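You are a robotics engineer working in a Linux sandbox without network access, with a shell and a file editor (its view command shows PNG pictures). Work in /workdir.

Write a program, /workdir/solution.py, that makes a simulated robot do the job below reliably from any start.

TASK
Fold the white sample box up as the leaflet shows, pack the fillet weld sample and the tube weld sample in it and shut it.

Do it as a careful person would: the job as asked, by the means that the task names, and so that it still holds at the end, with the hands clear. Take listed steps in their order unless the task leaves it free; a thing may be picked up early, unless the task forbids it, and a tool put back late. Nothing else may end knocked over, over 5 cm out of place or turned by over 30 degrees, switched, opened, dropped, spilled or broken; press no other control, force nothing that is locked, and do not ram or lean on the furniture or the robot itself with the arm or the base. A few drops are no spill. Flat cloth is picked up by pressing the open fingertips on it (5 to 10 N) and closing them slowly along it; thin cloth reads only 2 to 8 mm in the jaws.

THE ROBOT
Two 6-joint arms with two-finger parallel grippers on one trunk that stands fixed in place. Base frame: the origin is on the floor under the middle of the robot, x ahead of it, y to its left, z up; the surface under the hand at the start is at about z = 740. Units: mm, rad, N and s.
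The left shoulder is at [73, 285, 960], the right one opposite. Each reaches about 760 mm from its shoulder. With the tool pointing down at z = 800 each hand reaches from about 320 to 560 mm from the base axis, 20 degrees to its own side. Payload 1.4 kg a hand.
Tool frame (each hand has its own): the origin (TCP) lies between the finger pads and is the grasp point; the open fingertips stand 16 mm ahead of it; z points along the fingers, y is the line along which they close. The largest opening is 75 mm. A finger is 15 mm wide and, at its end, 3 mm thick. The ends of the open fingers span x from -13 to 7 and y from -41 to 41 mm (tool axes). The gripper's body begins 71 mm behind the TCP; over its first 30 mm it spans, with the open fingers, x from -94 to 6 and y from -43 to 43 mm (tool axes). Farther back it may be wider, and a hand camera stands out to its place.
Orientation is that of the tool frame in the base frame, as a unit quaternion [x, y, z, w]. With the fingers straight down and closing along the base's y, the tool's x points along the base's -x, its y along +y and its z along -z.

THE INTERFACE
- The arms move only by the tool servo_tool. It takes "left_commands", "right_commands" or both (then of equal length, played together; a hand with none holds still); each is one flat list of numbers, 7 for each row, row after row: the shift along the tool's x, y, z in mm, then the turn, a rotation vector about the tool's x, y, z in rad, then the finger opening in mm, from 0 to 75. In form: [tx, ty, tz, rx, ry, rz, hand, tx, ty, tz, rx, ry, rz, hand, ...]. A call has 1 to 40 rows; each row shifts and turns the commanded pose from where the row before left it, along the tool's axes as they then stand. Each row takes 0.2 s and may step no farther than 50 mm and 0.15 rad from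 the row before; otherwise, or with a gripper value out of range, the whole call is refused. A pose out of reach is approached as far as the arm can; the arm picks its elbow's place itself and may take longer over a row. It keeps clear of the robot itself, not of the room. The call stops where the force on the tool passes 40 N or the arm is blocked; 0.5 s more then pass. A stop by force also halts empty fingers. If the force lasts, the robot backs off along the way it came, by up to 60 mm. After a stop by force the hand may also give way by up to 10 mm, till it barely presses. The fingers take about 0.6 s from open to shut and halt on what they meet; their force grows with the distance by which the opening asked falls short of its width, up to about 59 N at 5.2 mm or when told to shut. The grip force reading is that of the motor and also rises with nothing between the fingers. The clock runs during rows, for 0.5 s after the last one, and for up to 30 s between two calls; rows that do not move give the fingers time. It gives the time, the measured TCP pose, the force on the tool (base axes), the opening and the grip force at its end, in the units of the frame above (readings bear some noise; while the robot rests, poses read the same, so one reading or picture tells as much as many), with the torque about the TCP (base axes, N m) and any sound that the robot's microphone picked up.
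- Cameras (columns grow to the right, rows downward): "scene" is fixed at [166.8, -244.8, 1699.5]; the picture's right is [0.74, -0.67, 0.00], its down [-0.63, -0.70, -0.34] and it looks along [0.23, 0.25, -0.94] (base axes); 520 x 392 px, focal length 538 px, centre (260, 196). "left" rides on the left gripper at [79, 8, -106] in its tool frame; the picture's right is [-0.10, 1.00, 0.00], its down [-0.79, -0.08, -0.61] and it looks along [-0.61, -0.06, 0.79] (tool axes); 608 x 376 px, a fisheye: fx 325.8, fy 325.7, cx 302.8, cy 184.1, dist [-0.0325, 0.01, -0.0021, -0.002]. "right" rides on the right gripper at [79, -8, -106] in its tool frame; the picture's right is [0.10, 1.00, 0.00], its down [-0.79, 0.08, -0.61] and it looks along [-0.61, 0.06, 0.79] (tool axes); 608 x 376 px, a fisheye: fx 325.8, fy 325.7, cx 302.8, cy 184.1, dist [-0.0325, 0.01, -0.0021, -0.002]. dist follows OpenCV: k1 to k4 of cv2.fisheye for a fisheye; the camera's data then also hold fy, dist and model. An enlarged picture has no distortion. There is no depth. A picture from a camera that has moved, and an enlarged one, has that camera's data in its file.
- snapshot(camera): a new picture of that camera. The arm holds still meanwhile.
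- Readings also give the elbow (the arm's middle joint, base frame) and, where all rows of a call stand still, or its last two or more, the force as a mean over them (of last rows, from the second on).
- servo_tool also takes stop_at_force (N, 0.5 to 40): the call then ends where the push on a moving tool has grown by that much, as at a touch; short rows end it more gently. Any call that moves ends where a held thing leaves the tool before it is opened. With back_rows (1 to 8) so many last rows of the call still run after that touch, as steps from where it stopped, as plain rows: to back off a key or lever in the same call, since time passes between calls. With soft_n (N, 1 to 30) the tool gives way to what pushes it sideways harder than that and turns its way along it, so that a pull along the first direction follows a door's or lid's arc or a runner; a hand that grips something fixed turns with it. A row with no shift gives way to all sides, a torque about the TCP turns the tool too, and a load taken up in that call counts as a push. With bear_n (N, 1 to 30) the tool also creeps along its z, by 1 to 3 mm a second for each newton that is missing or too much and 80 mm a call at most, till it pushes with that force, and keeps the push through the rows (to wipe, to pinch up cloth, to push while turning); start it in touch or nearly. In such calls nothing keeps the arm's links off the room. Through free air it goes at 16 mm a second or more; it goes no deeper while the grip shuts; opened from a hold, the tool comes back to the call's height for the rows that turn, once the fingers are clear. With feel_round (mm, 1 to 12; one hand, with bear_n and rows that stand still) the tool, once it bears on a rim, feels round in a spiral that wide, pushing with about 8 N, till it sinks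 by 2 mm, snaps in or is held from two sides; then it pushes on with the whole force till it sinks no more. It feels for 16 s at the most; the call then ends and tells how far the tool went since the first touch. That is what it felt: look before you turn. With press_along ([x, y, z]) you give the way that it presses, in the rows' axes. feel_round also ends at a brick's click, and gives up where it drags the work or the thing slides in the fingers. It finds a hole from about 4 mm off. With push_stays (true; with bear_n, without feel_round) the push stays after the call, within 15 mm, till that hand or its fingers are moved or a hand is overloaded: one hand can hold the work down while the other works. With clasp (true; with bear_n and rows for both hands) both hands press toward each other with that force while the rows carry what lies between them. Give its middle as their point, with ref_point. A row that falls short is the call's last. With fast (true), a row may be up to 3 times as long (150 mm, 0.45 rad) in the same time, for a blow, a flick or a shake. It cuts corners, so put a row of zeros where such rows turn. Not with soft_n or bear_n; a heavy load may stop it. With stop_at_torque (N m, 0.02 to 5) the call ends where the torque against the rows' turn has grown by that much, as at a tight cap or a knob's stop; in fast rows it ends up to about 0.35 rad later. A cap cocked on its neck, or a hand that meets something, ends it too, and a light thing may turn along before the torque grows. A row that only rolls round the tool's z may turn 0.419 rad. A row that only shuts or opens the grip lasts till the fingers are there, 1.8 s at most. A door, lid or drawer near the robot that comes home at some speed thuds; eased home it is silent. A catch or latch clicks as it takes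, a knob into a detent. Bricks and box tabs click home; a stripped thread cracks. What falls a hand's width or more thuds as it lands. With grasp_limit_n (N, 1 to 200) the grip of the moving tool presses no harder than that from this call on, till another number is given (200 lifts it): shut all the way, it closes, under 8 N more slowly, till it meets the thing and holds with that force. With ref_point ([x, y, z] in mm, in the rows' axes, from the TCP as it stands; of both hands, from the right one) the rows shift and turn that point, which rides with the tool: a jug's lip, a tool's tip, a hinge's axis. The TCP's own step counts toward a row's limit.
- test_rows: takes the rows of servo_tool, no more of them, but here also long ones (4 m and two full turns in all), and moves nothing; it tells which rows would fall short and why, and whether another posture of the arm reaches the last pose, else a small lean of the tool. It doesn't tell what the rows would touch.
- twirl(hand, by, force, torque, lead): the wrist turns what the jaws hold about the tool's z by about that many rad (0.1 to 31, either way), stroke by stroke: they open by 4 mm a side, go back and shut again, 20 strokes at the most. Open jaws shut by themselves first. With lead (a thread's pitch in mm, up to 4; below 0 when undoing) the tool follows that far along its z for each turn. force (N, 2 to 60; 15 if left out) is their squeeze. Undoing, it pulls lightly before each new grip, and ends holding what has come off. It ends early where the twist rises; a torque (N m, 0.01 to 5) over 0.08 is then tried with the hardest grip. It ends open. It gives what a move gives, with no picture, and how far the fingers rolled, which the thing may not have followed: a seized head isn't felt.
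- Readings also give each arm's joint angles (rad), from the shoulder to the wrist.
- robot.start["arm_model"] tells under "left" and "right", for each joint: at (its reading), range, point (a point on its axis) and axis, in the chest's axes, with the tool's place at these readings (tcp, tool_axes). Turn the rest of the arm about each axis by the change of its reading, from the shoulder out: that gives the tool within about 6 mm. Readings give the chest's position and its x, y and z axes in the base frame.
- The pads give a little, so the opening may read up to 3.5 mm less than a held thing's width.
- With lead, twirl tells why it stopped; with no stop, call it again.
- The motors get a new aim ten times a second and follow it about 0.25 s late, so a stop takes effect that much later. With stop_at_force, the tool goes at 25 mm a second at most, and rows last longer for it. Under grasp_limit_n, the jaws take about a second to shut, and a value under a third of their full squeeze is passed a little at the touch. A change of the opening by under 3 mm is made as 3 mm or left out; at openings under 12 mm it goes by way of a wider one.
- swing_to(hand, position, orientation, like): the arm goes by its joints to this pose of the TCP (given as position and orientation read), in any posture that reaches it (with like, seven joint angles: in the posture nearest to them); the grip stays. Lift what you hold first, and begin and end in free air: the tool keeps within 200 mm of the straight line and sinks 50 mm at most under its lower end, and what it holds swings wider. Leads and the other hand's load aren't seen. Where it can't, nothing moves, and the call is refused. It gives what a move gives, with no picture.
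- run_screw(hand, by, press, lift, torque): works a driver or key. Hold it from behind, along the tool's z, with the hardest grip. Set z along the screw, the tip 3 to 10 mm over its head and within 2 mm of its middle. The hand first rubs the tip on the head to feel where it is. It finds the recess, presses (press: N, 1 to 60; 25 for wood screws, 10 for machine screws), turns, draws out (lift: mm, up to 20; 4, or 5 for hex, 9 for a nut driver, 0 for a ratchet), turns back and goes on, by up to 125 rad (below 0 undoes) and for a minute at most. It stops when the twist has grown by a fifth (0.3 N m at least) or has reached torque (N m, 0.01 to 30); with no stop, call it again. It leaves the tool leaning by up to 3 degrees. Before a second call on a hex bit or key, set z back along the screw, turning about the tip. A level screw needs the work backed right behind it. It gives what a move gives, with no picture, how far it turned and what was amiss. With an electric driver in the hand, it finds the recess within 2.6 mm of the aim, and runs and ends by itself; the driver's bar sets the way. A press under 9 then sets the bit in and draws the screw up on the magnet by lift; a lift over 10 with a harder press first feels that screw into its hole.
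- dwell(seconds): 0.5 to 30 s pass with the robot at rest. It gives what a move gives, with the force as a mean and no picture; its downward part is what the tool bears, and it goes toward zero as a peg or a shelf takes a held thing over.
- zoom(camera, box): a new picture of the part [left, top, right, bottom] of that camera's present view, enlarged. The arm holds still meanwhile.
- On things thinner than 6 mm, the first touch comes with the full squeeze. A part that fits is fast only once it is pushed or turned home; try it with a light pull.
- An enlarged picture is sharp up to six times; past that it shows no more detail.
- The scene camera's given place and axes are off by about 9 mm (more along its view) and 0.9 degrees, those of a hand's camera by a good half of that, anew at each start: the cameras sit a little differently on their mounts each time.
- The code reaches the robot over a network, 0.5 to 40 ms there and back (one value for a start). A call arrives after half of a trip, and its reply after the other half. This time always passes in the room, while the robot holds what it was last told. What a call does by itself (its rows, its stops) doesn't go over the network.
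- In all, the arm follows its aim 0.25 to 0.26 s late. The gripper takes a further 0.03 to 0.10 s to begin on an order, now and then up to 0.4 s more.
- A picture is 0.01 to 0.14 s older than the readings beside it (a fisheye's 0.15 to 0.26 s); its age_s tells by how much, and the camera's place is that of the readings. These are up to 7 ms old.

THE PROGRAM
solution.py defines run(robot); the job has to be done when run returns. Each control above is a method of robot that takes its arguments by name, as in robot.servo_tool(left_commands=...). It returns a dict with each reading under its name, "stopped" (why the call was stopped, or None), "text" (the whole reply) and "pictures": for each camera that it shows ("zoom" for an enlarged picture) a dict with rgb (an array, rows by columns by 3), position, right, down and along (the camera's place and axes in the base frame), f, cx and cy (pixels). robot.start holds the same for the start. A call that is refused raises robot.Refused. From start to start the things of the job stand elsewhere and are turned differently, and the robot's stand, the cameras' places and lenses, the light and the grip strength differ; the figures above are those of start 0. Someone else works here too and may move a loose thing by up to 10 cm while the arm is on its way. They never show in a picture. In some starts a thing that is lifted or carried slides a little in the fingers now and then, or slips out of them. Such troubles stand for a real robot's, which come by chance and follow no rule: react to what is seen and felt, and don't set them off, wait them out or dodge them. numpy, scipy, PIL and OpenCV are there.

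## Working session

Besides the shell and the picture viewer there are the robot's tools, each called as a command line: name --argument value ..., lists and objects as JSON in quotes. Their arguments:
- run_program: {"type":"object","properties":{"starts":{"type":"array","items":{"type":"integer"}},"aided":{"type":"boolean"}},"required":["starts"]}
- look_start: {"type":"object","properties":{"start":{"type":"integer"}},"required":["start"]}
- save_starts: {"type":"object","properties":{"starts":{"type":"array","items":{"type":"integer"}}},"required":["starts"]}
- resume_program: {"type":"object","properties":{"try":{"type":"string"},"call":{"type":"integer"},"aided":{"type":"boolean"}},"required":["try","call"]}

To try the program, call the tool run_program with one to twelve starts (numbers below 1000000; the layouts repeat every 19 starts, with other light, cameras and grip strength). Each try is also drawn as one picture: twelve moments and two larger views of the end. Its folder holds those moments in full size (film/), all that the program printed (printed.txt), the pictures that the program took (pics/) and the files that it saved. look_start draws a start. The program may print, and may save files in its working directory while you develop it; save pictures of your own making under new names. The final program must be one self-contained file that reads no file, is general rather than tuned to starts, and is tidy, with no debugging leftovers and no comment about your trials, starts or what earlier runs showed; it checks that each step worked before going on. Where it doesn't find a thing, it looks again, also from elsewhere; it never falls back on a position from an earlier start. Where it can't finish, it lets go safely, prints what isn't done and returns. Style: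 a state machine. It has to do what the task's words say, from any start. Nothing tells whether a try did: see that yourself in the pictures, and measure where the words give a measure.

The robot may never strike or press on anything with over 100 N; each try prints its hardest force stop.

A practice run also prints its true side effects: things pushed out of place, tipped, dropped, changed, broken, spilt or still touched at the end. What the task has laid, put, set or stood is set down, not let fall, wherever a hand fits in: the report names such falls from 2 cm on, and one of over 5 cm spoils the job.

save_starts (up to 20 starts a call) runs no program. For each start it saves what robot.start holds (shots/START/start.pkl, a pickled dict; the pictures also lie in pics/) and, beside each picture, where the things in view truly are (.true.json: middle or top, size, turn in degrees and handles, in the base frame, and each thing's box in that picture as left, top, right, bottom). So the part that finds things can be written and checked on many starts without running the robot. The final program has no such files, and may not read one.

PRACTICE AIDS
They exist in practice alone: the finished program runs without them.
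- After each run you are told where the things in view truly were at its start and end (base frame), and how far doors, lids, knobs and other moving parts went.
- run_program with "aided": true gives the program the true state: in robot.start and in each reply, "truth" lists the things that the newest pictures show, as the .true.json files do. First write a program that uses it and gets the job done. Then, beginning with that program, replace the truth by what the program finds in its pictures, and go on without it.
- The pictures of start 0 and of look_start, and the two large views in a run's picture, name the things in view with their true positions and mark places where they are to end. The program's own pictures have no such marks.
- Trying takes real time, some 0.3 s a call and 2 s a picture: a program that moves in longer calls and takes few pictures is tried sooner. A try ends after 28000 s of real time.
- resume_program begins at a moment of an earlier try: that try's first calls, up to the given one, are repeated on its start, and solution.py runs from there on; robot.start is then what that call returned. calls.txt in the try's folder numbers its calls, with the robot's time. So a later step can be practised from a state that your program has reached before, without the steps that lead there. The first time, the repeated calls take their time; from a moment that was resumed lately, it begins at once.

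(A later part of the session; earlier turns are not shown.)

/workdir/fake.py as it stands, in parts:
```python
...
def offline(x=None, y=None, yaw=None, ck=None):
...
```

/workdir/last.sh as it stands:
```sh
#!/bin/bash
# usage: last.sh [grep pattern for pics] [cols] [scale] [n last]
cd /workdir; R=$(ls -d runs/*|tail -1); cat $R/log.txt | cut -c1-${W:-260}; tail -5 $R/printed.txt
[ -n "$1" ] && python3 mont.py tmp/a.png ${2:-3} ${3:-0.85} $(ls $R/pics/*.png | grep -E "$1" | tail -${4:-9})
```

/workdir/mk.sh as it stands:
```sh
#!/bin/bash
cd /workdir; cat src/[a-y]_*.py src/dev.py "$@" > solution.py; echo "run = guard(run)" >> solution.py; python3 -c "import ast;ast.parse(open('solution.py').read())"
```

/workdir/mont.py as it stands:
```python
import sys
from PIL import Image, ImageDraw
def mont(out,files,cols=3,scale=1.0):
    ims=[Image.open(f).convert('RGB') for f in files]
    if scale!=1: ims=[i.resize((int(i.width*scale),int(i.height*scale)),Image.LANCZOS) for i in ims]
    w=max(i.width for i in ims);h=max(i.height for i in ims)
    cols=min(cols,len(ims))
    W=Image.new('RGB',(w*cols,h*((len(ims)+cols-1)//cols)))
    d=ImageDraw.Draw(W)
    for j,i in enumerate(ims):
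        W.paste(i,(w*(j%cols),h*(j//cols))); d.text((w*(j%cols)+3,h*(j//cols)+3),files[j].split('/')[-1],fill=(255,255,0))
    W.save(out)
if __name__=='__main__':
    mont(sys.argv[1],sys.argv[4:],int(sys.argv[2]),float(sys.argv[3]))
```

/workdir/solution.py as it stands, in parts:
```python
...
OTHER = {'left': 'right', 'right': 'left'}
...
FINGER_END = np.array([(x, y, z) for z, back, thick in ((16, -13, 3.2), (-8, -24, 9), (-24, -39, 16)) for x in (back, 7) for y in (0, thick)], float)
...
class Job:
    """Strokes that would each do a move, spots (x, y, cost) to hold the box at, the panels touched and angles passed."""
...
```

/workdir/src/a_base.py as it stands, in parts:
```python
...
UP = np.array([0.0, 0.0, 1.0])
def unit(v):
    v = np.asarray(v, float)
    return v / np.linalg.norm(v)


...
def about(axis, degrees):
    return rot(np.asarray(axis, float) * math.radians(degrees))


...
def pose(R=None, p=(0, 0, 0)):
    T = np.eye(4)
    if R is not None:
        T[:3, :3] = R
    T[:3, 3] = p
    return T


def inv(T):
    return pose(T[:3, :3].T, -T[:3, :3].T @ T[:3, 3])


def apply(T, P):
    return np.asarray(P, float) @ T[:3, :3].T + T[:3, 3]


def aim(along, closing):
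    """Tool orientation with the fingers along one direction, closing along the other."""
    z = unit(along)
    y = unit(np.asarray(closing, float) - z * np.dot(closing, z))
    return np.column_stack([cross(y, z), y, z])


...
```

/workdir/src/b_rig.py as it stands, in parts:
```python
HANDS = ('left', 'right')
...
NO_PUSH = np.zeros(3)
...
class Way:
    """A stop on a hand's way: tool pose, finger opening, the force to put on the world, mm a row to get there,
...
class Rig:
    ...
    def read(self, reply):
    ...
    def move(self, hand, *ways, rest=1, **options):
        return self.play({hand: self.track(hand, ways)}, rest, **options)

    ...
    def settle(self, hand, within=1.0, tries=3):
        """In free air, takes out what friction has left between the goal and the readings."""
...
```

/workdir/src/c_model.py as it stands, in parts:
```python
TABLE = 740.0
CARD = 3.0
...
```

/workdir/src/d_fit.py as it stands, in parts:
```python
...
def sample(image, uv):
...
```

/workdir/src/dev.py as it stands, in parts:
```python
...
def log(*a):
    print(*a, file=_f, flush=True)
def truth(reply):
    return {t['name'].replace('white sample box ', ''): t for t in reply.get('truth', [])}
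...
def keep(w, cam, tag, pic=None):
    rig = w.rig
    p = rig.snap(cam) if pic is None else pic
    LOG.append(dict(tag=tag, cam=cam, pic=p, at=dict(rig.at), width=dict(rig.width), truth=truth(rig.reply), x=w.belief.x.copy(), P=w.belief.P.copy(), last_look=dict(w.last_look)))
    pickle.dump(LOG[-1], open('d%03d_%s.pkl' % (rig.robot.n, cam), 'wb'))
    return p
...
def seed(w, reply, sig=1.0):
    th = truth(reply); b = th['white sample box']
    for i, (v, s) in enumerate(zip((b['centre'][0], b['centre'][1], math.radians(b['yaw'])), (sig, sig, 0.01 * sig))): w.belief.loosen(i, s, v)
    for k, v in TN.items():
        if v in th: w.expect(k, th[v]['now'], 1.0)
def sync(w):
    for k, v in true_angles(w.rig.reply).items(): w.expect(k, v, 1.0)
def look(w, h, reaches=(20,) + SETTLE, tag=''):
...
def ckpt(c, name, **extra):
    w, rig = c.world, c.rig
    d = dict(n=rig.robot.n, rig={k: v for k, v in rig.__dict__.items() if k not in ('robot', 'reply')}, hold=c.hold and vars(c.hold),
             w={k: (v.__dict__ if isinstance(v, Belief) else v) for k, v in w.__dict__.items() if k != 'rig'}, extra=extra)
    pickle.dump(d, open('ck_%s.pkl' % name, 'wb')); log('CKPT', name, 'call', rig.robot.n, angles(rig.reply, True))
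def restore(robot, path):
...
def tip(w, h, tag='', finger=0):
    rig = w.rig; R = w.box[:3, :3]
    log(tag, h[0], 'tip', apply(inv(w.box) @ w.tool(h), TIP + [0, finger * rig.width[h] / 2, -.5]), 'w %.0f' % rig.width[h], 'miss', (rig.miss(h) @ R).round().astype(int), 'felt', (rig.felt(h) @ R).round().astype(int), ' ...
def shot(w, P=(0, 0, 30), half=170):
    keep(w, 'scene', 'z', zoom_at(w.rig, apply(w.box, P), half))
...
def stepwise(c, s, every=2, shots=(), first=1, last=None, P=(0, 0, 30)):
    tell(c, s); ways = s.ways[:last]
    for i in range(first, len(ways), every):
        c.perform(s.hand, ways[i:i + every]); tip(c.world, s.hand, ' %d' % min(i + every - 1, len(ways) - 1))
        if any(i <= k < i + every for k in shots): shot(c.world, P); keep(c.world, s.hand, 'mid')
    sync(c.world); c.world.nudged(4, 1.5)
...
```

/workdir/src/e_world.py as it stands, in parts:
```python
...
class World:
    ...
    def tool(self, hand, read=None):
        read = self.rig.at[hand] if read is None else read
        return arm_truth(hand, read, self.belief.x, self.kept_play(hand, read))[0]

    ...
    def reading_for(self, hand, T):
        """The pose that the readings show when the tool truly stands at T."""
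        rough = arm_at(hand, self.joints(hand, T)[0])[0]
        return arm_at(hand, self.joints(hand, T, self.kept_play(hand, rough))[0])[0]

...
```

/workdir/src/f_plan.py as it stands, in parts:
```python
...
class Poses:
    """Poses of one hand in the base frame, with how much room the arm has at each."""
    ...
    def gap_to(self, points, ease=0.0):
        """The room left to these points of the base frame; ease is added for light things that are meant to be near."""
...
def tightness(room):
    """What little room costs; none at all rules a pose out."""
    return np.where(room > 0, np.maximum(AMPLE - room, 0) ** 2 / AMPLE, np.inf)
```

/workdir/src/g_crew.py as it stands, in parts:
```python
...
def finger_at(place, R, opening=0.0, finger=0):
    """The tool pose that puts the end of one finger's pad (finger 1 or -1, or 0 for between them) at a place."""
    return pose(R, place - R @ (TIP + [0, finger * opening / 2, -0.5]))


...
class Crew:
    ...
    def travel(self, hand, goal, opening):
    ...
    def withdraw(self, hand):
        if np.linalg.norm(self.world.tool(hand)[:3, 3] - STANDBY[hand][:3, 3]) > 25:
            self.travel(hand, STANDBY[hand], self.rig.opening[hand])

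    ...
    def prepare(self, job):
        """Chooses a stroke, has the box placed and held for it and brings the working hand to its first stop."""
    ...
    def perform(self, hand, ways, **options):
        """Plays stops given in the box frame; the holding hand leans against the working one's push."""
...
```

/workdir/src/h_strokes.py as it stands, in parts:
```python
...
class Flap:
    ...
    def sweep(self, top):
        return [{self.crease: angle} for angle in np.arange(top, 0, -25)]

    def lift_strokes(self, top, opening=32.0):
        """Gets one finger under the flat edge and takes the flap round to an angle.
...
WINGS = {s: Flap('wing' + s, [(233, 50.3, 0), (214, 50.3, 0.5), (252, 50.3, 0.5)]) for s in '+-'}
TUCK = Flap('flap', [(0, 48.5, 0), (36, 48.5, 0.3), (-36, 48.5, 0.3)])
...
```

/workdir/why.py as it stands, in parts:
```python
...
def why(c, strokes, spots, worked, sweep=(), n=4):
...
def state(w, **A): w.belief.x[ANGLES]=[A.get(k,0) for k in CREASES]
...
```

```bash
cd /workdir; cat fake.py why.py t19.py; ls runs/050_start1; python3 - <<'E'
import json
t=json.load(open('shots/1/pics/000_scene.true.json'))
for x in (t if isinstance(t,list) else t.get('things',t)):
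    print(json.dumps(x)[:420])
E
```

```text
# offline stand-in: a robot that follows its commands exactly (no contact), for planning checks
exec(open('/workdir/viz.py').read())
import time
class Fake:
    Refused = RuntimeError
    def __init__(self, at=None):
        self.at = {h: (STANDBY[h] if at is None else at[h]).copy() for h in HANDS}; self.w = {h: 75.0 for h in HANDS}; self.n = 0; self.rows = 0
        self.start = self.reply()
    def reply(self):
        r = dict(text='', stopped=None)
        for h in HANDS:
            r.update({h + '_position': self.at[h][:3, 3], h + '_orientation': Rotation.from_matrix(self.at[h][:3, :3]).as_quat(), h + '_force': [0] * 3, h + '_torque': [0] * 3,
                      h + '_width': self.w[h], h + '_gripper_force': 0, h + '_joint angles': np.insert(joints_for(h, self.at[h])[0], 2, 0)})
        return r
    def servo_tool(self, **k):
        self.n += 1; self.rows += max(len(k.get(h + '_commands', [])) for h in HANDS) // 7
        for h in HANDS: self.at[h] = self.rig.goal[h].copy(); self.w[h] = self.rig.opening[h]
        return self.reply()
World.look = lambda *a, **k: None
def offline(x=None, y=None, yaw=None, ck=None):
    if ck:
        run, name = ck.split('/'); d = pickle.load(open(glob.glob('/workdir/runs/%s*/ck_%s.pkl' % (run, name))[0], 'rb'))
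        f = Fake(d['rig']['at']); rig = Rig(f); rig.__dict__.update(d['rig']); w = World(rig); b = d['w'].pop('belief'); w.__dict__.update(d['w']); w.belief.__dict__.update(b); c = Crew(w)
        if d['hold']: c.hold = Hold(None, None); c.hold.__dict__.update(d['hold'])
    else:
        f = Fake(); rig = Rig(f); w = World(rig); c = Crew(w); w.belief.x[:3] = x, y, math.radians(yaw)
    f.rig = rig
    return c, w, rig
def desc(s, h=None):
    if s is None: return 'NONE'
    T = s.ways[2].T
    return '%s z%s x%s' % (s.hand[0], (T[:3, 2] * 10).round().astype(int), (T[:3, 0] * 10).round().astype(int)) + (' hold %s z%s x%s' % (apply(h.T, TIP)[:2].round(), (h.T[:3, 2] * 10).round().astype(int), (h.T[:3, 0] * 10).round().astype(int)) if h else '')
exec(open('/workdir/fake.py').read())
def why(c, strokes, spots, worked, sweep=(), n=4):
    w=c.world; rows=[]; B=w.box; card=c.card(worked)
    for s in strokes:
        p=c.poses(s.hand,s.ways)
        asked=loaded(s.hand,p.q,np.array([x.push for x in s.ways])@B[:3,:3].T)
        parts=dict(stretch=4*w.joints(s.hand,p.T)[1],bend=np.degrees(np.minimum(p.q[:,2],asked[:,2])-FOREARM_BEND)-5,turn=spare_turn(p.q),turnA=spare_turn(asked)+4,trunk=np.minimum(trunk_gap(p.read),trunk_gap(p.asked))-3,
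                   table=(p.true[:, :, 2] - RADII - TABLE)[:, PAST_FINGERS].min(1),card=p.gap_to(card,8))
        T=s.ways[2].T
        rows.append((-min(v.min() for v in parts.values()),'%s z%s x%s w%d '%(s.hand[0],(T[:3,2]*10).round().astype(int),(T[:3,0]*10).round().astype(int),s.ways[2].opening)+' '.join('%s %.0f@%d'%(k,v.min(),v.argmin()) for k,v in parts.items() if v.min()<25)))
    for r in sorted(rows)[:n]: print('   ',r[1])
def state(w, **A): w.belief.x[ANGLES]=[A.get(k,0) for k in CREASES]
def show(c, *args):
    t=time.time(); r=c.choose(*args); print('%.0f'%r[0], desc(r[1], r[2]), '%.1fs'%(time.time()-t)); return r
exec(open('/workdir/why.py').read())
c,w,rig=offline(ck='050/end'); state(w,**{'side+':89,'side-':89,'back ear+':78,'back ear-':78,'front ear+':90,'front ear-':90,'front':90,'top':90,'inner':90})
for sg,f in list(WINGS.items())+[('0',TUCK)]:
    k = 1 if sg == '+' else -1
    job=Job(f.lift_strokes(162), [(-k * x, y, (50 - x) / 30) for x in (20, 50) for y in (150, 190, 230, 280)] if sg!='0' else [(x, y, (y - 150) / 40) for x in (-35, 0, 35) for y in (150, 175, 200)], f.panels, f.sweep(162))
    cost=show(c,job)[0]; t=time.time(); p=c.better_place(job,cost); print(p if p is None else p*[1,1,57.3], '%.0fs'%(time.time()-t))
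    if p is not None: t=time.time(); c.shunt(p); print('shunt %.0fs'%(time.time()-t), w.belief.x[:3]); show(c,job)
    w.belief.x[3+CREASES.index(f.crease)]=97
calls.txt
ck_end.pkl
film
film.png
log.txt
printed.txt
solution.py
{"name": "white sample box", "centre": [375.0, 14.0, 741.0], "size": [153.0, 163.0, 3.0], "yaw": 35.0, "tilt": 0, "foot_top_z": [740.0, 743.0], "box": [212, 194, 288, 255]}
{"name": "fillet weld sample", "centre": [452.0, -250.0, 749.0], "size": [80.0, 40.0, 18.0], "yaw": 143.0, "tilt": 0, "foot_top_z": [740.0, 758.0]}
{"name": "white sample box inside", "top": [374.0, 16.0, 743.0], "size": [126.0, 126.0], "yaw": 35.0}
{"name": "tube weld sample", "centre": [317.0, -239.0, 751.0], "size": [90.0, 20.0, 20.0], "yaw": -115.0, "tilt": 1, "foot_top_z": [740.0, 761.0]}
{"name": "white sample box left back ear", "centre": [227.0, 41.0, 741.0], "handles": [[223.0, 66.0, 741.0]], "moves": "turns", "axis": [0.81, 0.58, 0.0], "pivot": [243.0, 17.0, 741.0], "now": 0.0, "shut_open": [90.0, 0.0], "box": [289, 238, 315, 263]}
{"name": "white sample box back wall", "centre": [311.0, 105.0, 741.0], "moves": "turns", "axis": [0.81, 0.58, 0.0], "pivot": [328.0, 81.0, 741.0], "now": -0.0, "shut_open": [90.0, 0.0], "box": [224, 244, 295, 277]}
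{"name": "white sample box left side", "centre": [289.0, -47.0, 741.0], "moves": "turns", "axis": [-0.58, 0.81, 0.0], "pivot": [313.0, -30.0, 741.0], "now": -0.0, "shut_open": [90.0, 0.0], "box": [272, 191, 311, 243]}
{"name": "white sample box left lid wing", "centre": [171.0, 139.0, 741.0], "handles": [[146.0, 139.0, 741.0]], "moves": "turns", "axis": [-0.58, 0.81, 0.0], "pivot": [191.0, 149.0, 741.0], "now": 0.0, "shut_open": [90.0, 0.0], "box": [294, 266, 314, 298]}
{"name": "white sample box lid", "centre": [249.0, 191.0, 741.0], "moves": "turns", "axis": [0.81, 0.58, 0.0], "pivot": [294.0, 128.0, 741.0], "now": 0.0, "shut_open": [90.0, 0.0], "box": [231, 264, 304, 337]}
{"name": "white sample box right back ear", "centre": [398.0, 163.0, 741.0], "handles": [[382.0, 179.0, 741.0]], "moves": "turns", "axis": [0.81, 0.58, 0.0], "pivot": [416.0, 140.0, 741.0], "now": 0.0, "shut_open": [90.0, 0.0], "box": [200, 255, 227, 280]}
{"name": "white sample box left front ear", "centre": [351.0, -134.0, 741.0], "handles": [[374.0, -146.0, 741.0]], "moves": "turns", "axis": [-0.81, -0.58, 0.0], "pivot": [334.0, -111.0, 741.0], "now": -0.0, "shut_open": [90.0, 0.0], "box": [272, 176, 293, 195]}
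{"name": "white sample box right side", "centre": [461.0, 76.0, 741.0], "moves": "turns", "axis": [0.58, -0.81, 0.0], "pivot": [437.0, 59.0, 741.0], "now": -0.0, "shut_open": [90.0, 0.0], "box": [190, 205, 224, 260]}
{"name": "white sample box front wall", "centre": [439.0, -76.0, 741.0], "moves": "turns", "axis": [-0.81, -0.58, 0.0], "pivot": [422.0, -52.0, 741.0], "now": -0.0, "shut_open": [90.0, 0.0], "box": [208, 180, 272, 204]}
{"name": "white sample box right lid wing", "centre": [324.0, 248.0, 741.0], "handles": [[332.0, 271.0, 741.0]], "moves": "turns", "axis": [0.58, -0.81, 0.0], "pivot": [308.0, 232.0, 741.0], "now": 0.0, "shut_open": [90.0, 0.0], "box": [214, 278, 244, 334]}
{"name": "white sample box wall top", "centre": [458.0, -102.0, 741.0], "moves": "turns", "axis": [-0.81, -0.58, 0.0], "pivot": [456.0, -99.0, 741.0], "now": -0.0, "shut_open": [90.0, 0.0], "box": [209, 179, 255, 188]}
{"name": "white sample box inner wall", "centre": [476.0, -128.0, 741.0], "handles": [[488.0, -145.0, 741.0]], "moves": "turns", "axis": [-0.81, -0.58, 0.0], "pivot": [460.0, -105.0, 741.0], "now": -0.0, "shut_open": [90.0, 0.0], "box": [207, 163, 259, 186]}
```

```bash
cd /workdir; cat viz.py | head -60; ls runs/050_start1/pics | tail -8; ls runs/050_start1/film
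```

```text
import sys,pickle,glob,re
src=''.join(open(f).read() for f in sorted(glob.glob('/workdir/src/[a-y]_*.py')))
exec(compile(src,'lib','exec'))
np.set_printoptions(precision=1,suppress=True,linewidth=200)
TN={'side+':'right side','side-':'left side','back ear+':'right back ear','back ear-':'left back ear','front ear+':'right front ear','front ear-':'left front ear','front':'front wall','top':'wall top','inner':'inner wall','back':'back wall','lid':'lid','wing+':'right lid wing','wing-':'left lid wing','flap':'lid flap'}
def tstate(th):
    b=th['white sample box']
    return pose(rot([0,0,math.radians(b['yaw'])]),[*b['centre'][:2],740]),{k:th[v]['now'] for k,v in TN.items() if v in th}
def draw(cam,CB,ang,img=None,col=(0,255,0),s=1):
    """CB: box -> camera"""
    if img is None: img=cv2.resize(cam.rgb,None,fx=s,fy=s,interpolation=cv2.INTER_CUBIC)
    for n,T in panel_poses(ang).items():
        o=np.array(PANELS[n][3]);M=CB@T
        z=1.5*np.sign(inv(M)[2,3])
        pts=np.concatenate([np.linspace(o[i],o[(i+1)%len(o)],12) for i in range(len(o))])
        P=apply(M,np.c_[pts,np.full(len(pts),z)])
        uv=(cam.pixels(P)+.5)*s-.5
        if (P[:,2]>-20).all(): cv2.polylines(img,[np.round(uv*16).astype(np.int32)],True,col,1,cv2.LINE_AA,4)
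    return img
def sheet(ims,cols,out='/workdir/tmp/a.png',scale=1,labels=None):
    h=max(i.shape[0] for i in ims);w=max(i.shape[1] for i in ims);cols=min(cols,len(ims))
    W=np.zeros((h*((len(ims)+cols-1)//cols),w*cols,3),np.uint8)
    for j,i in enumerate(ims):
        W[h*(j//cols):h*(j//cols)+i.shape[0],w*(j%cols):w*(j%cols)+i.shape[1]]=i
        if labels: cv2.putText(W,str(labels[j]),(w*(j%cols)+4,h*(j//cols)+16),0,0.55,(255,255,0),1,cv2.LINE_AA)
    if scale!=1: W=cv2.resize(W,None,fx=scale,fy=scale,interpolation=cv2.INTER_AREA)
    cv2.imwrite(out,W[...,::-1])
00_688s.png
01_688s.png
02_688s.png
03_688s.png
04_688s.png
05_688s.png
06_708s.png
07_708s.png
08_708s.png
09_708s.png
10_708s.png
11_708s.pngls: cannot access 'runs/050_start1/pics': No such file or directory
```

```bash
cd /workdir; cat > src/i_pack.py <<'E'


LENGTHWISE, CROSSWISE = np.eye(3)[:2]
# Pairs of places (x, y, turn) in the box; either sample may take either place of a pair.
BERTHS = [((0, -12, 0), (0, 40, 0)), ((-27, 15, 90), (27, 15, 90))]
CARRY_HEIGHT = 100.0


def on_table(x, y, degrees, height=0.0):
    return pose(about(UP, degrees), (x, y, height))


class Sample:
    """A weld sample: its size, how thick it is where it is gripped, and where it lies (a pose in the base frame)."""

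    def __init__(self, name, size, thickness, clearance):
        self.name, self.size, self.thickness, self.clearance = name, np.array(size, float), thickness, clearance
        self.T, self.berth = None, None

    def points(self):
        grid = np.array([(x, y, 1.0) for x in np.linspace(-0.5, 0.5, 7) for y in (-0.5, 0, 0.5)])
        return apply(self.T, grid * self.size)

    def grip(self, finger, slant, lean=0.0, skew=0.0):
        """The tool's pose in the sample's frame, with the fingers' lowest corner just clear of what is under them."""
        R = about(UP, skew) @ about(LENGTHWISE, lean) @ about(CROSSWISE, slant) @ aim(-UP, finger * CROSSWISE)
        T = finger_at(np.zeros(3), R)
        ends = np.vstack([(FINGER_END + [0, self.thickness / 2 + 6, 0]) * [1, s, 1] for s in (1, -1)])
        return pose(p=(self.clearance - apply(T, ends)[:, 2].min()) * UP) @ T


def hovering(T, height=CARRY_HEIGHT):
    """A pose drawn back, partly along its fingers, till it is this much higher."""
    back = unit(UP - 0.6 * T[:3, 2])
    return pose(p=back * height / back[2]) @ T


def plan_carry(crew, sample, berths, others):
    """The easiest way to take a sample to one of these places in the box: cost, hand, pick pose, set pose, berth."""
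    world, card = crew.world, crew.card()
    grips = list(itertools.product((1, -1), range(-40, 41, 10)))
    turns = list(itertools.product((0, 12, -12, 24, -24), (0, 14, -14, 28, -28)))
    picks = np.array([[sample.T @ sample.grip(*grip, *turn) for turn in turns] for grip in grips])
    pick_cost = np.array([[(slant / 20) ** 2 + (lean / 8) ** 2 + (skew / 10) ** 2 for lean, skew in turns] for _, slant in grips])
    ends = list(itertools.product(berths, (0, 180), (0, 10, -10), (0, 10, -10)))
    sets = np.array([[on_table(x, y, turn + flip, CARD) @ about_end(sample, tilt, lean) @ sample.grip(*grip)
                      for (x, y, turn), flip, tilt, lean in ends] for grip in grips])
    set_cost = np.array([(tilt / 5) ** 2 + (lean / 5) ** 2 for _, _, tilt, lean in ends])

    def room(hand, T, opening, height):
        flat = T.reshape(-1, 4, 4)
        stops = [Poses(world, hand, np.array([hovering(t, h) for t in flat]), opening, NO_PUSH) for h in (0, height)]
        gaps = [np.minimum.reduce([p.room, p.gap_to(card, 6), p.gap_to(others, 8)]) for p in stops]
        return np.minimum(*gaps).reshape(T.shape[:2])

    best = (np.inf, None, None, None, None)
    for hand in HANDS:
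        taking = pick_cost + tightness(room(hand, picks, sample.thickness + 30, 60))
        if np.isfinite(taking).any():
            setting = set_cost + tightness(room(hand, world.box @ sets, sample.thickness + 14, 80))
            total = taking.min(1) + setting.min(1)
            g = total.argmin()
            if total[g] < best[0]:
                k = setting[g].argmin()
                best = (total[g], hand, inv(sample.T) @ picks[g, taking[g].argmin()], sets[g, k], ends[k][0])
    return best


def about_end(sample, tilt, lean):
    """A sample tipped along and across its length, resting on its lowest edge."""
    rise = sample.size[:2] / 2 @ np.abs(np.sin(np.radians([tilt, lean])))
    return pose(about(CROSSWISE, tilt) @ about(LENGTHWISE, lean), rise * UP)
E
cat > t20.py <<'E'
exec(open('/workdir/why.py').read())
L=eval(open('/workdir/layouts.txt').read())
for i,(b,tu,fi) in enumerate(L):
  for bp in ((375,90,0),b):
    c,w,rig=offline(*bp); state(w,**{'side+':89,'side-':89,'back ear+':85,'back ear-':85,'front ear+':90,'front ear-':90,'front':90,'top':90,'inner':90})
    out=[]; t=time.time()
    for n,size,th,cl,p in (('fillet',(80,40,18),3,6,fi),('tube',(90,20,20),20,4,tu)):
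        s=Sample(n,size,th,cl); s.T=on_table(*p,TABLE)
        r=plan_carry(c,s,[x for pair in BERTHS for x in pair],np.zeros((0,3)))
        out.append('%s %.0f %s %s z%s'%(n[0],r[0],r[1] and r[1][0],r[4],r[1] and (r[2][:3,2]*10).round().astype(int)))
    print(i,bp,' | '.join(out),'%.0fs'%(time.time()-t))
E
python3 - <<'E'
import json
L=[]
for i in range(19):
    import glob
    d={}
    for f in glob.glob('/workdir/shots/%d/pics/*.true.json'%i):
        t=json.load(open(f))
        for x in (t if isinstance(t,list) else t.get('things',t)): d[x['name']]=x
    L.append(tuple((d[n]['centre'][0],d[n]['centre'][1],d[n]['yaw']) for n in ('white sample box','tube weld sample','fillet weld sample')))
open('/workdir/layouts.txt','w').write(repr(L))
E
python3 t20.py
```

```text
0 (375, 90, 0) f 0 r (0, -12, 0) z[  2   0 -10] | t 0 r (0, -12, 0) z[  2   0 -10] 3s
0 (299.0, 5.0, 30.0) f 0 r (0, -12, 0) z[  0   0 -10] | t 0 r (0, -12, 0) z[  0   0 -10] 2s
1 (375, 90, 0) f 0 r (0, -12, 0) z[ -2   0 -10] | t 0 r (0, -12, 0) z[ -2   0 -10] 2s
1 (375.0, 14.0, 35.0) f 0 r (0, -12, 0) z[  0   0 -10] | t 0 r (0, -12, 0) z[  0   0 -10] 2s
2 (375, 90, 0) f 3 r (0, -12, 0) z[ 3  2 -9] | t 2 l (0, -12, 0) z[ -2   0 -10] 2s
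2 (417.0, 39.0, 0.0) f 3 r (0, -12, 0) z[ 3  2 -9] | t 2 l (0, -12, 0) z[ -2   0 -10] 2s
3 (375, 90, 0) f 17 l (0, -12, 0) z[ 4 -5 -8] | t 0 r (0, -12, 0) z[  2   0 -10] 2s
3 (408.0, 189.0, 11.0) f 13 l (0, -12, 0) z[ 6 -3 -7] | t 4 l (0, -12, 0) z[ 3 -2 -9] 2s
4 (375, 90, 0) f 0 r (0, -12, 0) z[ -2   0 -10] | t 1 r (0, -12, 0) z[ 3  0 -9] 2s
4 (310.0, 110.0, -33.0) f 0 r (0, -12, 0) z[  0   0 -10] | t 1 r (0, -12, 0) z[ 3  0 -9] 2s
5 (375, 90, 0) f 1 r (0, -12, 0) z[ 3  0 -9] | t 0 r (0, -12, 0) z[ -2   0 -10] 2s
5 (469.0, 127.0, 9.0) f 2 r (0, -12, 0) z[ 5  0 -9] | t 4 r (0, -12, 0) z[-5  0 -9] 2s
6 (375, 90, 0) f 2 r (0, -12, 0) z[ -2   0 -10] | t 0 r (0, -12, 0) z[  2   0 -10] 2s
6 (429.0, -124.0, -33.0) f 1 r (0, -12, 0) z[  0   0 -10] | t 0 r (0, -12, 0) z[  0   0 -10] 1s
7 (375, 90, 0) f 0 r (0, -12, 0) z[  2   0 -10] | t 4 r (0, -12, 0) z[ 5  0 -9] 2s
7 (388.0, 127.0, -6.0) f 1 r (0, -12, 0) z[-3  0 -9] | t 4 r (0, -12, 0) z[ 5  0 -9] 2s
8 (375, 90, 0) f 0 l (0, -12, 0) z[  2   0 -10] | t 2 r (0, -12, 0) z[  2   2 -10] 2s
8 (446.0, 154.0, -10.0) f 0 l (0, -12, 0) z[  2   0 -10] | t 8 l (0, -12, 0) z[ 6  0 -8] 2s
9 (375, 90, 0) f 0 r (0, -12, 0) z[  2   0 -10] | t 0 r (0, -12, 0) z[  2   0 -10] 2s
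9 (389.0, 110.0, -13.0) f 1 r (0, -12, 0) z[ 3  0 -9] | t 1 r (0, -12, 0) z[ 3  0 -9] 2s
10 (375, 90, 0) f 0 r (0, -12, 0) z[ -2   0 -10] | t 0 r (0, -12, 0) z[ -2   0 -10] 2s
10 (456.0, 177.0, 26.0) f 1 l (0, -12, 0) z[ -2   0 -10] | t 7 r (0, -12, 0) z[-6  0 -8] 2s
11 (375, 90, 0) f 0 r (0, -12, 0) z[ -2   0 -10] | t 0 r (0, -12, 0) z[ -2   0 -10] 2s
11 (522.0, 235.0, 25.0) f 14 l (0, -12, 0) z[-4  5 -8] | t 11 l (0, -12, 0) z[ 6  2 -7] 2s
12 (375, 90, 0) f 0 r (0, -12, 0) z[  2   0 -10] | t 1 r (0, -12, 0) z[ 3  0 -9] 2s
12 (295.0, 54.0, 19.0) f 0 r (0, -12, 0) z[  0   0 -10] | t 5 r (-27, 15, 90) z[ 3  0 -9] 2s
13 (375, 90, 0) f 0 r (0, -12, 0) z[ -2   0 -10] | t 0 l (0, -12, 0) z[  0   0 -10] 1s
13 (450.0, 164.0, -28.0) f 5 r (-27, 15, 90) z[-5  0 -9] | t 0 l (0, -12, 0) z[  0   0 -10] 2s
14 (375, 90, 0) f 0 r (0, -12, 0) z[  2   0 -10] | t 1 r (0, -12, 0) z[ 3  0 -9] 2s
14 (320.0, 123.0, 47.0) f 0 r (-27, 15, 90) z[  0   0 -10] | t 1 r (0, -12, 0) z[ 3  0 -9] 2s
15 (375, 90, 0) f 0 r (0, -12, 0) z[ -2   0 -10] | t 1 r (0, -12, 0) z[ -2   0 -10] 2s
15 (432.0, 170.0, -17.0) f 1 l (0, -12, 0) z[ 3  0 -9] | t 7 r (27, 15, 90) z[-5  0 -9] 2s
16 (375, 90, 0) f 0 r (0, -12, 0) z[  2   0 -10] | t 0 r (0, -12, 0) z[  2   0 -10] 1s
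16 (273.0, 34.0, 1.0) f 0 r (27, 15, 90) z[  2   0 -10] | t 3 r (27, 15, 90) z[  0   0 -10] 1s
17 (375, 90, 0) f 1 r (0, -12, 0) z[ 3  0 -9] | t 0 r (0, -12, 0) z[  2   0 -10] 1s
17 (407.0, 29.0, -34.0) f 1 r (0, -12, 0) z[ 3  0 -9] | t 0 r (0, -12, 0) z[  0   0 -10] 2s
18 (375, 90, 0) f 0 r (0, -12, 0) z[  2   0 -10] | t 2 r (0, -12, 0) z[ -2   0 -10] 2s
18 (331.0, 35.0, 31.0) f 0 r (0, -12, 0) z[  0   0 -10] | t 0 r (0, -12, 0) z[  0   0 -10] 2s
```

```bash
cd /workdir; cat >> src/i_pack.py <<'E'


def carry(crew, sample, hand, pick, place):
    """Grips a sample and sets it down in the box; True if it was still held when it got there."""
    world, rig = crew.world, crew.rig
    wide, loose = sample.thickness + 30.0, sample.thickness + 14.0

    def go(*ways, **options):
        return rig.move(hand, *[Way(world.reading_for(hand, w.T), w.opening, w.push, w.pace) for w in ways], **options)

    def holding():
        return sample.thickness - 4 < rig.width[hand] < sample.thickness + 14 and rig.width[hand] > 1.0

    T = sample.T @ pick
    go(Way(hovering(T, 22), wide, pace=16))
    rig.settle(hand)
    go(Way(T, wide, pace=6))
    go(Way(T, 0.0, pace=6), rest=4)
    tip(world, hand, 'grip')
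    if not holding():
        go(Way(T, wide, pace=8), Way(hovering(T, 70), wide, pace=16))
        return False
    go(Way(hovering(T, 10), 0.0, UP, 6), Way(hovering(T, 70), 0.0, UP, 16))
    tip(world, hand, 'lifted')
    crew.travel(hand, world.box @ hovering(place), 0.0)
    world.look(hand)
    if not holding():
        return False
    crew.perform(hand, [Way(hovering(place, 10), 0.0, UP, 14), Way(place, 0.0, -2 * UP, 3)], rest=2)
    tip(world, hand, 'down')
    crew.perform(hand, [Way(place, loose, pace=4), Way(place, loose), Way(hovering(place), loose, pace=14)])
    return True
E
cat > exp11.py <<'E'


def pack_truth(c):
    w, rig = c.world, c.rig
    S = [Sample('fillet weld sample', (80, 40, 18), 3.0, 6.0), Sample('tube weld sample', (90, 20, 20), 20.0, 4.0)]
    def see():
        th = truth(rig.reply)
        for s in S:
            if s.name in th: s.T = on_table(*th[s.name]['centre'][:2], th[s.name]['yaw'], TABLE)
    keep(w, 'scene', 'sc'); see()
    berths = [b for pair in BERTHS for b in pair]
    for s, o in (S, S[::-1]):
        w.clutter = o.points()
        cost, hand, pick, place, berth = plan_carry(c, s, berths, w.clutter); log('plan', s.name, cost, hand, berth)
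        c.withdraw(OTHER[hand]); c.travel(hand, hovering(s.T @ pick, 70), s.thickness + 30); keep(w, hand, 'hover'); see()
        log('carried', carry(c, s, hand, pick, place)); keep(w, hand, 'set'); see(); log(truth(rig.reply).get(s.name))
        berths = [b for pair in BERTHS if berth in pair for b in pair if b != berth]
    w.clutter = np.zeros((0, 3))
def run(robot):
    c, w, rig = restore(robot, '050/end'); sync(w)
    c.perform('right', [Way(pose(p=(-30, 0, 60)) @ inv(w.box) @ w.tool('right'), 50, pace=10)]); seed(w, rig.reply, 2); w.look('right')
    c.withdraw('right')
    pack_truth(c); ckpt(c, 'packed')
    for sg, f in WINGS.items():
        k = 1 if sg == '+' else -1
        s = c.prepare(Job(f.lift_strokes(162), [(-k * x, y, (50 - x) / 30) for x in (20, 50) for y in (150, 190, 230, 280)], f.panels, f.sweep(162)))
        stepwise(c, s, 4); ckpt(c, 'wing' + sg)
    s = c.prepare(Job(TUCK.lift_strokes(162), [(x, y, (y - 150) / 40) for x in (-35, 0, 35) for y in (150, 175, 200)], TUCK.panels, TUCK.sweep(162)))
    stepwise(c, s, 4); ckpt(c, 'flap'); shot(w, (0, 150, 30), 220)
E
./mk.sh exp11.py
```

```text
(no output)
```

resume_program --try "050_start1" --call 283 --aided true

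```text
start 1: the program ran to its end; ended at 914 s after 86 calls; force stops 0; side effects: sample box lid is still touched; picture: runs/053_start1/film.png
truly, at the start (base frame, mm): white sample box middle [375.0, 14.0, 741.0], turned 35.0 degrees; fillet weld sample middle [452.0, -250.0, 749.0], turned 143.0 degrees; white sample box inside top [374.0, 16.0, 743.0], turned 35.0 degrees; tube weld sample middle [317.0, -239.0, 751.0], turned -115.0 degrees; white sample box left back ear middle [227.0, 41.0, 741.0], turned to 0.0 degrees (shut 90.0, open 0.0); white sample box back wall middle [311.0, 105.0, 741.0], turned to -0.0 degrees (shut 90.0, open 0.0); white sample box left side middle [289.0, -47.0, 741.0], turned to -0.0 degrees (shut 90.0, open 0.0); white sample box left lid wing middle [171.0, 139.0, 741.0], turned to 0.0 degrees (shut 90.0, open 0.0); white sample box lid middle [249.0, 191.0, 741.0], turned to 0.0 degrees (shut 90.0, open 0.0); white sample box right back ear middle [398.0, 163.0, 741.0], turned to 0.0 degrees (shut 90.0, open 0.0); white sample box left front ear middle [351.0, -134.0, 741.0], turned to -0.0 degrees (shut 90.0, open 0.0); white sample box right side middle [461.0, 76.0, 741.0], turned to -0.0 degrees (shut 90.0, open 0.0); white sample box front wall middle [439.0, -76.0, 741.0], turned to -0.0 degrees (shut 90.0, open 0.0); white sample box right lid wing middle [324.0, 248.0, 741.0], turned to 0.0 degrees (shut 90.0, open 0.0); white sample box wall top middle [458.0, -102.0, 741.0], turned to -0.0 degrees (shut 90.0, open 0.0); white sample box inner wall middle [476.0, -128.0, 741.0], turned to -0.0 degrees (shut 90.0, open 0.0)
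truly, at the end (base frame, mm): white sample box middle [382.0, -96.0, 742.0], turned -20.0 degrees; fillet weld sample middle [378.0, -104.0, 752.0], turned 161.0 degrees; white sample box inside top [383.0, -94.0, 743.0], turned -20.0 degrees; tube weld sample middle [391.0, -59.0, 754.0], turned 160.0 degrees; white sample box back wall middle [421.0, 8.0, 741.0], turned to -0.0 degrees (shut 90.0, open 0.0); white sample box right back ear middle [457.0, -33.0, 771.0], turned to 77.6 degrees (shut 90.0, open 0.0); white sample box lid flap middle [483.0, 178.0, 766.0], turned to 92.0 degrees (shut 90.0, open 0.0); white sample box lid middle [457.0, 107.0, 741.0], turned to 0.1 degrees (shut 90.0, open 0.0); white sample box right lid wing middle [526.0, 85.0, 764.0], turned to 89.9 degrees (shut 90.0, open 0.0); white sample box left back ear middle [366.0, 0.0, 771.0], turned to 77.6 degrees (shut 90.0, open 0.0); white sample box left lid wing middle [370.0, 143.0, 742.0], turned to 0.2 degrees (shut 90.0, open 0.0); white sample box right side middle [455.0, -122.0, 771.0], turned to 89.1 degrees (shut 90.0, open 0.0); white sample box left side middle [310.0, -69.0, 771.0], turned to 89.2 degrees (shut 90.0, open 0.0); white sample box inner wall middle [357.0, -166.0, 771.0], turned to 90.6 degrees (shut 90.0, open 0.0); white sample box right front ear middle [400.0, -186.0, 771.0], turned to 89.6 degrees (shut 90.0, open 0.0); white sample box front wall middle [354.0, -173.0, 771.0], turned to 89.5 degrees (shut 90.0, open 0.0)
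truly, parts that move: white sample box left back ear turns from 90 (shut) to 0 (open) degrees: 0 at the start, 0 to 77.6 on the way, 77.6 at the end; white sample box back wall turns from 90 (shut) to 0 (open) degrees: -0 at the start, -0.1 to -0 on the way, -0 at the end; white sample box left side turns from 90 (shut) to 0 (open) degrees: -0 at the start, -0 to 89.2 on the way, 89.2 at the end; white sample box left lid wing turns from 90 (shut) to 0 (open) degrees: 0 at the start, 0 to 5 on the way, 0.2 at the end; white sample box lid turns from 90 (shut) to 0 (open) degrees: 0 at the start, 0 to 11.3 on the way, 0.1 at the end; white sample box right back ear turns from 90 (shut) to 0 (open) degrees: 0 at the start, 0 to 77.6 on the way, 77.6 at the end; white sample box left front ear turns from 90 (shut) to 0 (open) degrees: -0 at the start, -0 to 89.6 on the way, 89.6 at the end; white sample box right side turns from 90 (shut) to 0 (open) degrees: -0 at the start, -0 to 90.3 on the way, 89.1 at the end
```

```bash
cd /workdir; W=200 ./last.sh "right|left|zoom" 4 0.6 12 | grep -v "  look"
```

```text
  RESEED, share 0.40
plan fillet weld sample 0.0 right (0, -12, 0)
grip r tip [  -7.4 -226.7    5.5] w 3 miss [ 1 -1  1] felt [0 0 0] | S+=89 S-=89 be+=78 fe+=90 fe-=90 F=90 T=89 I=90 box=329,3,742,36,0
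lifted r tip [  -7.8 -227.8   75.2] w 3 miss [2 0 1] felt [0 0 0] | 
  RESEED, share 0.41
down r tip [ -3.5 -11.4   8.3] w 3 miss [ 3 -1  1] felt [0 0 0] | be-=78 box=329,3,741,36,0
carried True
{'name': 'fillet weld sample', 'centre': [332.0, -6.0, 752.0], 'size': [80.0, 40.0, 18.0], 'yaw': -144.0, 'tilt': 0, 'foot_top_z': [743.0, 761.0]}
plan tube weld sample 5.541873705871452 right (0, 40, 0)
grip r tip [-153.3 -187.5    5.7] w 21 miss [ 2 -2  0] felt [ 0  0 -1] | 
lifted r tip [-154.1 -192.5   77. ] w 21 miss [-1  1 -1] felt [0 0 0] | 
  RESEED, share 0.44
down r tip [-6.5 38.2  8.8] w 21 miss [6 2 0] felt [ 0  0 -1] | 
carried True
{'name': 'tube weld sample', 'centre': [302.0, 31.0, 754.0], 'size': [90.0, 20.0, 20.0], 'yaw': -144.0, 'tilt': 1, 'foot_top_z': [743.0, 764.0]}
CKPT packed call 313 S+=89 S-=89 be+=78 be-=78 fe+=90 fe-=90 F=90 T=89 I=90
SHUNT [ 350. -105.    0.]
  RESEED, share 0.45
  RESEED, share 0.51
  -> S+=90 box=350,-103,741,0,0
stroke left z[ -2   0 -10] x[ 2 10  0] hold [-50. 150.] z[  3   0 -10] felt [  0.  -1. -22.]
 4 l tip [106.  257.6   4.6] w 32 miss [ 1  1 -2] felt [-2  0  0] | box=350,-103,742,0,0
 8 l tip [102.7 261.   10.1] w 32 miss [ 3 -3 -1] felt [-5  0  4] | w+=6 box=353,-101,742,1,0
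 12 l tip [ 94.6 262.   29.3] w 32 miss [-5 -6  4] felt [-5 -1  4] | L=4 w+=20 box=357,-99,742,3,0
 16 l tip [ 41.8 258.5  41.1] w 32 miss [ 7 -3 -1] felt [-5  0  0] | L=0 w+=101 box=358,-98,742,4,0
 20 l tip [ 15.6 257.   13.5] w 32 miss [ 7 -2  2] felt [-1  0 -4] | w+=172
 24 l tip [ 62.2 255.7  42.6] w 32 miss [0 0 1] felt [0 0 0] | w+=90
 26 l tip [ 63.2 255.9  93.9] w 32 miss [ 1 -1  2] felt [0 0 1] | 
CKPT wing+ call 332 S+=90 S-=89 be+=78 be-=78 I=91 w+=90
SHUNT [ 400. -105.  -15.]
  RESEED, share 0.54
  RESEED, share 0.48
  -> S+=89 box=392,-104,741,-14,0
stroke left z[  2   0 -10] x[  2 -10   0] hold [ 50. 150.] z[  2   3 -10] felt [ -1.  -0. -21.]
 4 l tip [-108.2  260.2    3.7] w 32 miss [ 2 -2 -1] felt [ 4 -1 -4] | box=392,-104,742,-14,0
 8 l tip [-105.6  260.8    9.7] w 32 miss [ 0 -2  0] felt [ 5 -1  1] | L=2 w-=4
 12 l tip [-101.4  256.7   30. ] w 32 miss [11 -2  4] felt [ 6 -1  0] | L=11 w-=5 box=390,-102,742,-15,0
 16 l tip [-15.6 266.3  43.4] w 32 miss [-32 -10  -5] felt [0 0 2] | L=0 w-=0 box=382,-96,742,-20,0
 20 l tip [-15.9 265.5   8.6] w 32 miss [ -7 -10   6] felt [ 0  0 -1] | 
 24 l tip [-64.4 255.9  42.4] w 32 miss [ 2 -1  1] felt [-1  0  1] | 
 26 l tip [-65.8 255.9  94.5] w 32 miss [ 1 -1  1] felt [0 0 1] | 
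CKPT wing- call 353 S+=89 S-=89 be+=78 be-=78 w+=90
stroke left z[  0  -2 -10] x[-10   2   0] hold [ 35. 150.] z[  3   2 -10] felt [ -1.  -1. -20.]
 4 l tip [ -9.3 326.5   4.8] w 32 miss [ 3 -1 -2] felt [ 0 -2  0] | 
 8 l tip [ -7.7 325.6  12.8] w 32 miss [ 1 -1 -3] felt [ 0 -5  3] | L=2 fl=2
 12 l tip [ -4.2 321.4  35.4] w 32 miss [  1 -12  -3] felt [ 1 -6 -1] | L=8 fl=6
 16 l tip [ -3.7 259.5  39.9] w 32 miss [ 1 10 -2] felt [-2 -4  3] | L=1 fl=121
 20 l tip [-10.  239.7  13.7] w 32 miss [7 6 1] felt [ 0 -1 -5] | fl=172
 24 l tip [ -6.2 281.3  39.9] w 32 miss [3 2 2] felt [-1  0  2] | fl=92
 26 l tip [ -4.6 285.   90.6] w 32 miss [1 0 3] felt [-1  0  2] | 
CKPT flap call 368 S+=89 S-=89 be+=78 be-=78 fe+=90 F=90 I=91 w+=90 fl=92
```

```bash
cd /workdir
cat > exp12.py <<'E'


def run(robot):
    c, w, rig = restore(robot, '053/wing+'); sync(w)
    for sg, f in list(WINGS.items())[1:]:
        k = 1 if sg == '+' else -1
        s = c.prepare(Job(f.lift_strokes(166), [(-k * x, y, (50 - x) / 30) for x in (15, 40) for y in (185, 215, 250, 280)], f.panels, f.sweep(162)))
        stepwise(c, s, 4); ckpt(c, 'wing' + sg)
    s = c.prepare(Job(TUCK.lift_strokes(166), [(x, y, 0) for x in (-35, 0, 35) for y in (180, 195)], TUCK.panels, TUCK.sweep(162)))
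    stepwise(c, s, 4); ckpt(c, 'flap'); shot(w, (0, 150, 30), 220)
E
./mk.sh exp12.py
```

```text
(no output)
```

resume_program --try "053_start1" --call 332 --aided true

```text
start 1: the program ran to its end; ended at 914 s after 37 calls; force stops 0; side effects: sample box lid is still touched; picture: runs/054_start1/film.png
truly, at the start (base frame, mm): white sample box middle [375.0, 14.0, 741.0], turned 35.0 degrees; fillet weld sample middle [452.0, -250.0, 749.0], turned 143.0 degrees; white sample box inside top [374.0, 16.0, 743.0], turned 35.0 degrees; tube weld sample middle [317.0, -239.0, 751.0], turned -115.0 degrees; white sample box left back ear middle [227.0, 41.0, 741.0], turned to 0.0 degrees (shut 90.0, open 0.0); white sample box back wall middle [311.0, 105.0, 741.0], turned to -0.0 degrees (shut 90.0, open 0.0); white sample box left side middle [289.0, -47.0, 741.0], turned to -0.0 degrees (shut 90.0, open 0.0); white sample box left lid wing middle [171.0, 139.0, 741.0], turned to 0.0 degrees (shut 90.0, open 0.0); white sample box lid middle [249.0, 191.0, 741.0], turned to 0.0 degrees (shut 90.0, open 0.0); white sample box right back ear middle [398.0, 163.0, 741.0], turned to 0.0 degrees (shut 90.0, open 0.0); white sample box left front ear middle [351.0, -134.0, 741.0], turned to -0.0 degrees (shut 90.0, open 0.0); white sample box right side middle [461.0, 76.0, 741.0], turned to -0.0 degrees (shut 90.0, open 0.0); white sample box front wall middle [439.0, -76.0, 741.0], turned to -0.0 degrees (shut 90.0, open 0.0); white sample box right lid wing middle [324.0, 248.0, 741.0], turned to 0.0 degrees (shut 90.0, open 0.0); white sample box wall top middle [458.0, -102.0, 741.0], turned to -0.0 degrees (shut 90.0,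 open 0.0); white sample box inner wall middle [476.0, -128.0, 741.0], turned to -0.0 degrees (shut 90.0, open 0.0)
truly, at the end (base frame, mm): white sample box middle [393.0, -104.0, 742.0], turned -14.0 degrees; fillet weld sample middle [388.0, -113.0, 752.0], turned 166.0 degrees; white sample box inside top [393.0, -103.0, 743.0], turned -14.0 degrees; tube weld sample middle [397.0, -66.0, 754.0], turned 166.0 degrees; white sample box lid middle [446.0, 105.0, 741.0], turned to 0.0 degrees (shut 90.0, open 0.0); white sample box back wall middle [420.0, 3.0, 741.0], turned to -0.0 degrees (shut 90.0, open 0.0); white sample box right lid wing middle [516.0, 91.0, 764.0], turned to 89.8 degrees (shut 90.0, open 0.0); white sample box lid flap middle [464.0, 179.0, 766.0], turned to 91.7 degrees (shut 90.0, open 0.0); white sample box left back ear middle [367.0, -11.0, 771.0], turned to 77.6 degrees (shut 90.0, open 0.0); white sample box right back ear middle [460.0, -34.0, 771.0], turned to 77.6 degrees (shut 90.0, open 0.0); white sample box left lid wing middle [355.0, 132.0, 742.0], turned to 0.1 degrees (shut 90.0, open 0.0); white sample box left side middle [318.0, -86.0, 771.0], turned to 89.2 degrees (shut 90.0, open 0.0); white sample box right side middle [467.0, -123.0, 771.0], turned to 89.4 degrees (shut 90.0, open 0.0); white sample box inner wall middle [375.0, -177.0, 771.0], turned to 90.7 degrees (shut 90.0, open 0.0); white sample box wall top middle [374.0, -181.0, 800.0], turned to 88.6 degrees (shut 90.0, open 0.0); white sample box front wall middle [373.0, -184.0, 771.0], turned to 89.5 degrees (shut 90.0, open 0.0)
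truly, parts that move: white sample box left back ear turns from 90 (shut) to 0 (open) degrees: 0 at the start, 0 to 77.6 on the way, 77.6 at the end; white sample box back wall turns from 90 (shut) to 0 (open) degrees: -0 at the start, -0.1 to -0 on the way, -0 at the end; white sample box left side turns from 90 (shut) to 0 (open) degrees: -0 at the start, -0 to 89.2 on the way, 89.2 at the end; white sample box left lid wing turns from 90 (shut) to 0 (open) degrees: 0 at the start, 0 to 0.2 on the way, 0.1 at the end; white sample box lid turns from 90 (shut) to 0 (open) degrees: 0 at the start, 0 to 4.4 on the way, 0 at the end; white sample box right back ear turns from 90 (shut) to 0 (open) degrees: 0 at the start, 0 to 77.6 on the way, 77.6 at the end; white sample box left front ear turns from 90 (shut) to 0 (open) degrees: -0 at the start, -0 to 89.6 on the way, 89.6 at the end; white sample box right side turns from 90 (shut) to 0 (open) degrees: -0 at the start, -0 to 90.3 on the way, 89.4 at the end
```

```bash
cd /workdir; W=200 ./last.sh "right|left|zoom" 3 0.7 6 | grep -v "  look"
```

```text
SHUNT [ 400. -105.  -15.]
  RESEED, share 0.55
  RESEED, share 0.47
  -> S+=89 S-=89 be+=78 be-=78 fe+=90 fe-=90 F=90 T=89 I=91 w+=90 box=393,-104,741,-14,0
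stroke left z[  2   0 -10] x[  2 -10   0] hold [ 15. 185.] z[  2   3 -10] felt [ -1.  -1. -20.]
 4 l tip [-115.5  259.9    3.4] w 32 miss [ 9 -2  0] felt [ 5 -1 -8] | box=393,-104,742,-14,0
 8 l tip [-64.7 263.7  28.3] w 32 miss [-39  -5 -20] felt [ 1 -1 -1] | 
 12 l tip [-55.9 258.1  47.8] w 32 miss [-32  -3 -15] felt [-1  0  0] | 
 16 l tip [-14.6 262.7  48.8] w 32 miss [-32  -7 -10] felt [0 0 0] | 
 20 l tip [-16.1 265.2   8.1] w 32 miss [-6 -9  4] felt [ 0 -1 -2] | 
 24 l tip [-60.8 256.   42.1] w 32 miss [ 1 -1  1] felt [-1  0  1] | 
 26 l tip [-62.5 255.5  94.9] w 32 miss [2 0 1] felt [-1  1  2] | 
CKPT wing- call 353 S+=89 S-=89 be+=78 be-=78 w+=90
stroke left z[  0  -2 -10] x[-10   2   0] hold [  0. 180.] z[  0   3 -10] felt [ -0.  -1. -21.]
 4 l tip [-45.1 326.6   4.3] w 32 miss [ 3 -1 -2] felt [ 0 -2 -1] | 
 8 l tip [-43.8 325.5  10.5] w 32 miss [ 1 -1 -1] felt [-1 -5  5] | fl=8
 12 l tip [-40.7 314.5  34.8] w 32 miss [ 2 -5 -2] felt [ 1 -5  0] | fl=39
 16 l tip [-39.4 255.1  38.3] w 32 miss [ 0 14  0] felt [-2 -2  3] | fl=128 box=393,-104,741,-14,0
 20 l tip [-44.3 240.4  13.6] w 32 miss [ 5  4 -1] felt [ 0 -1 -6] | fl=172
 24 l tip [-41.2 278.4  40.1] w 32 miss [2 2 1] felt [-1  1  3] | fl=97 box=393,-104,742,-14,0
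 26 l tip [-39.7 280.1  91.9] w 32 miss [1 1 3] felt [-1  1  3] | fl=92
CKPT flap call 368 S+=89 S-=89 be+=78 be-=78 F=90 T=89 I=91 w+=90 fl=92
```

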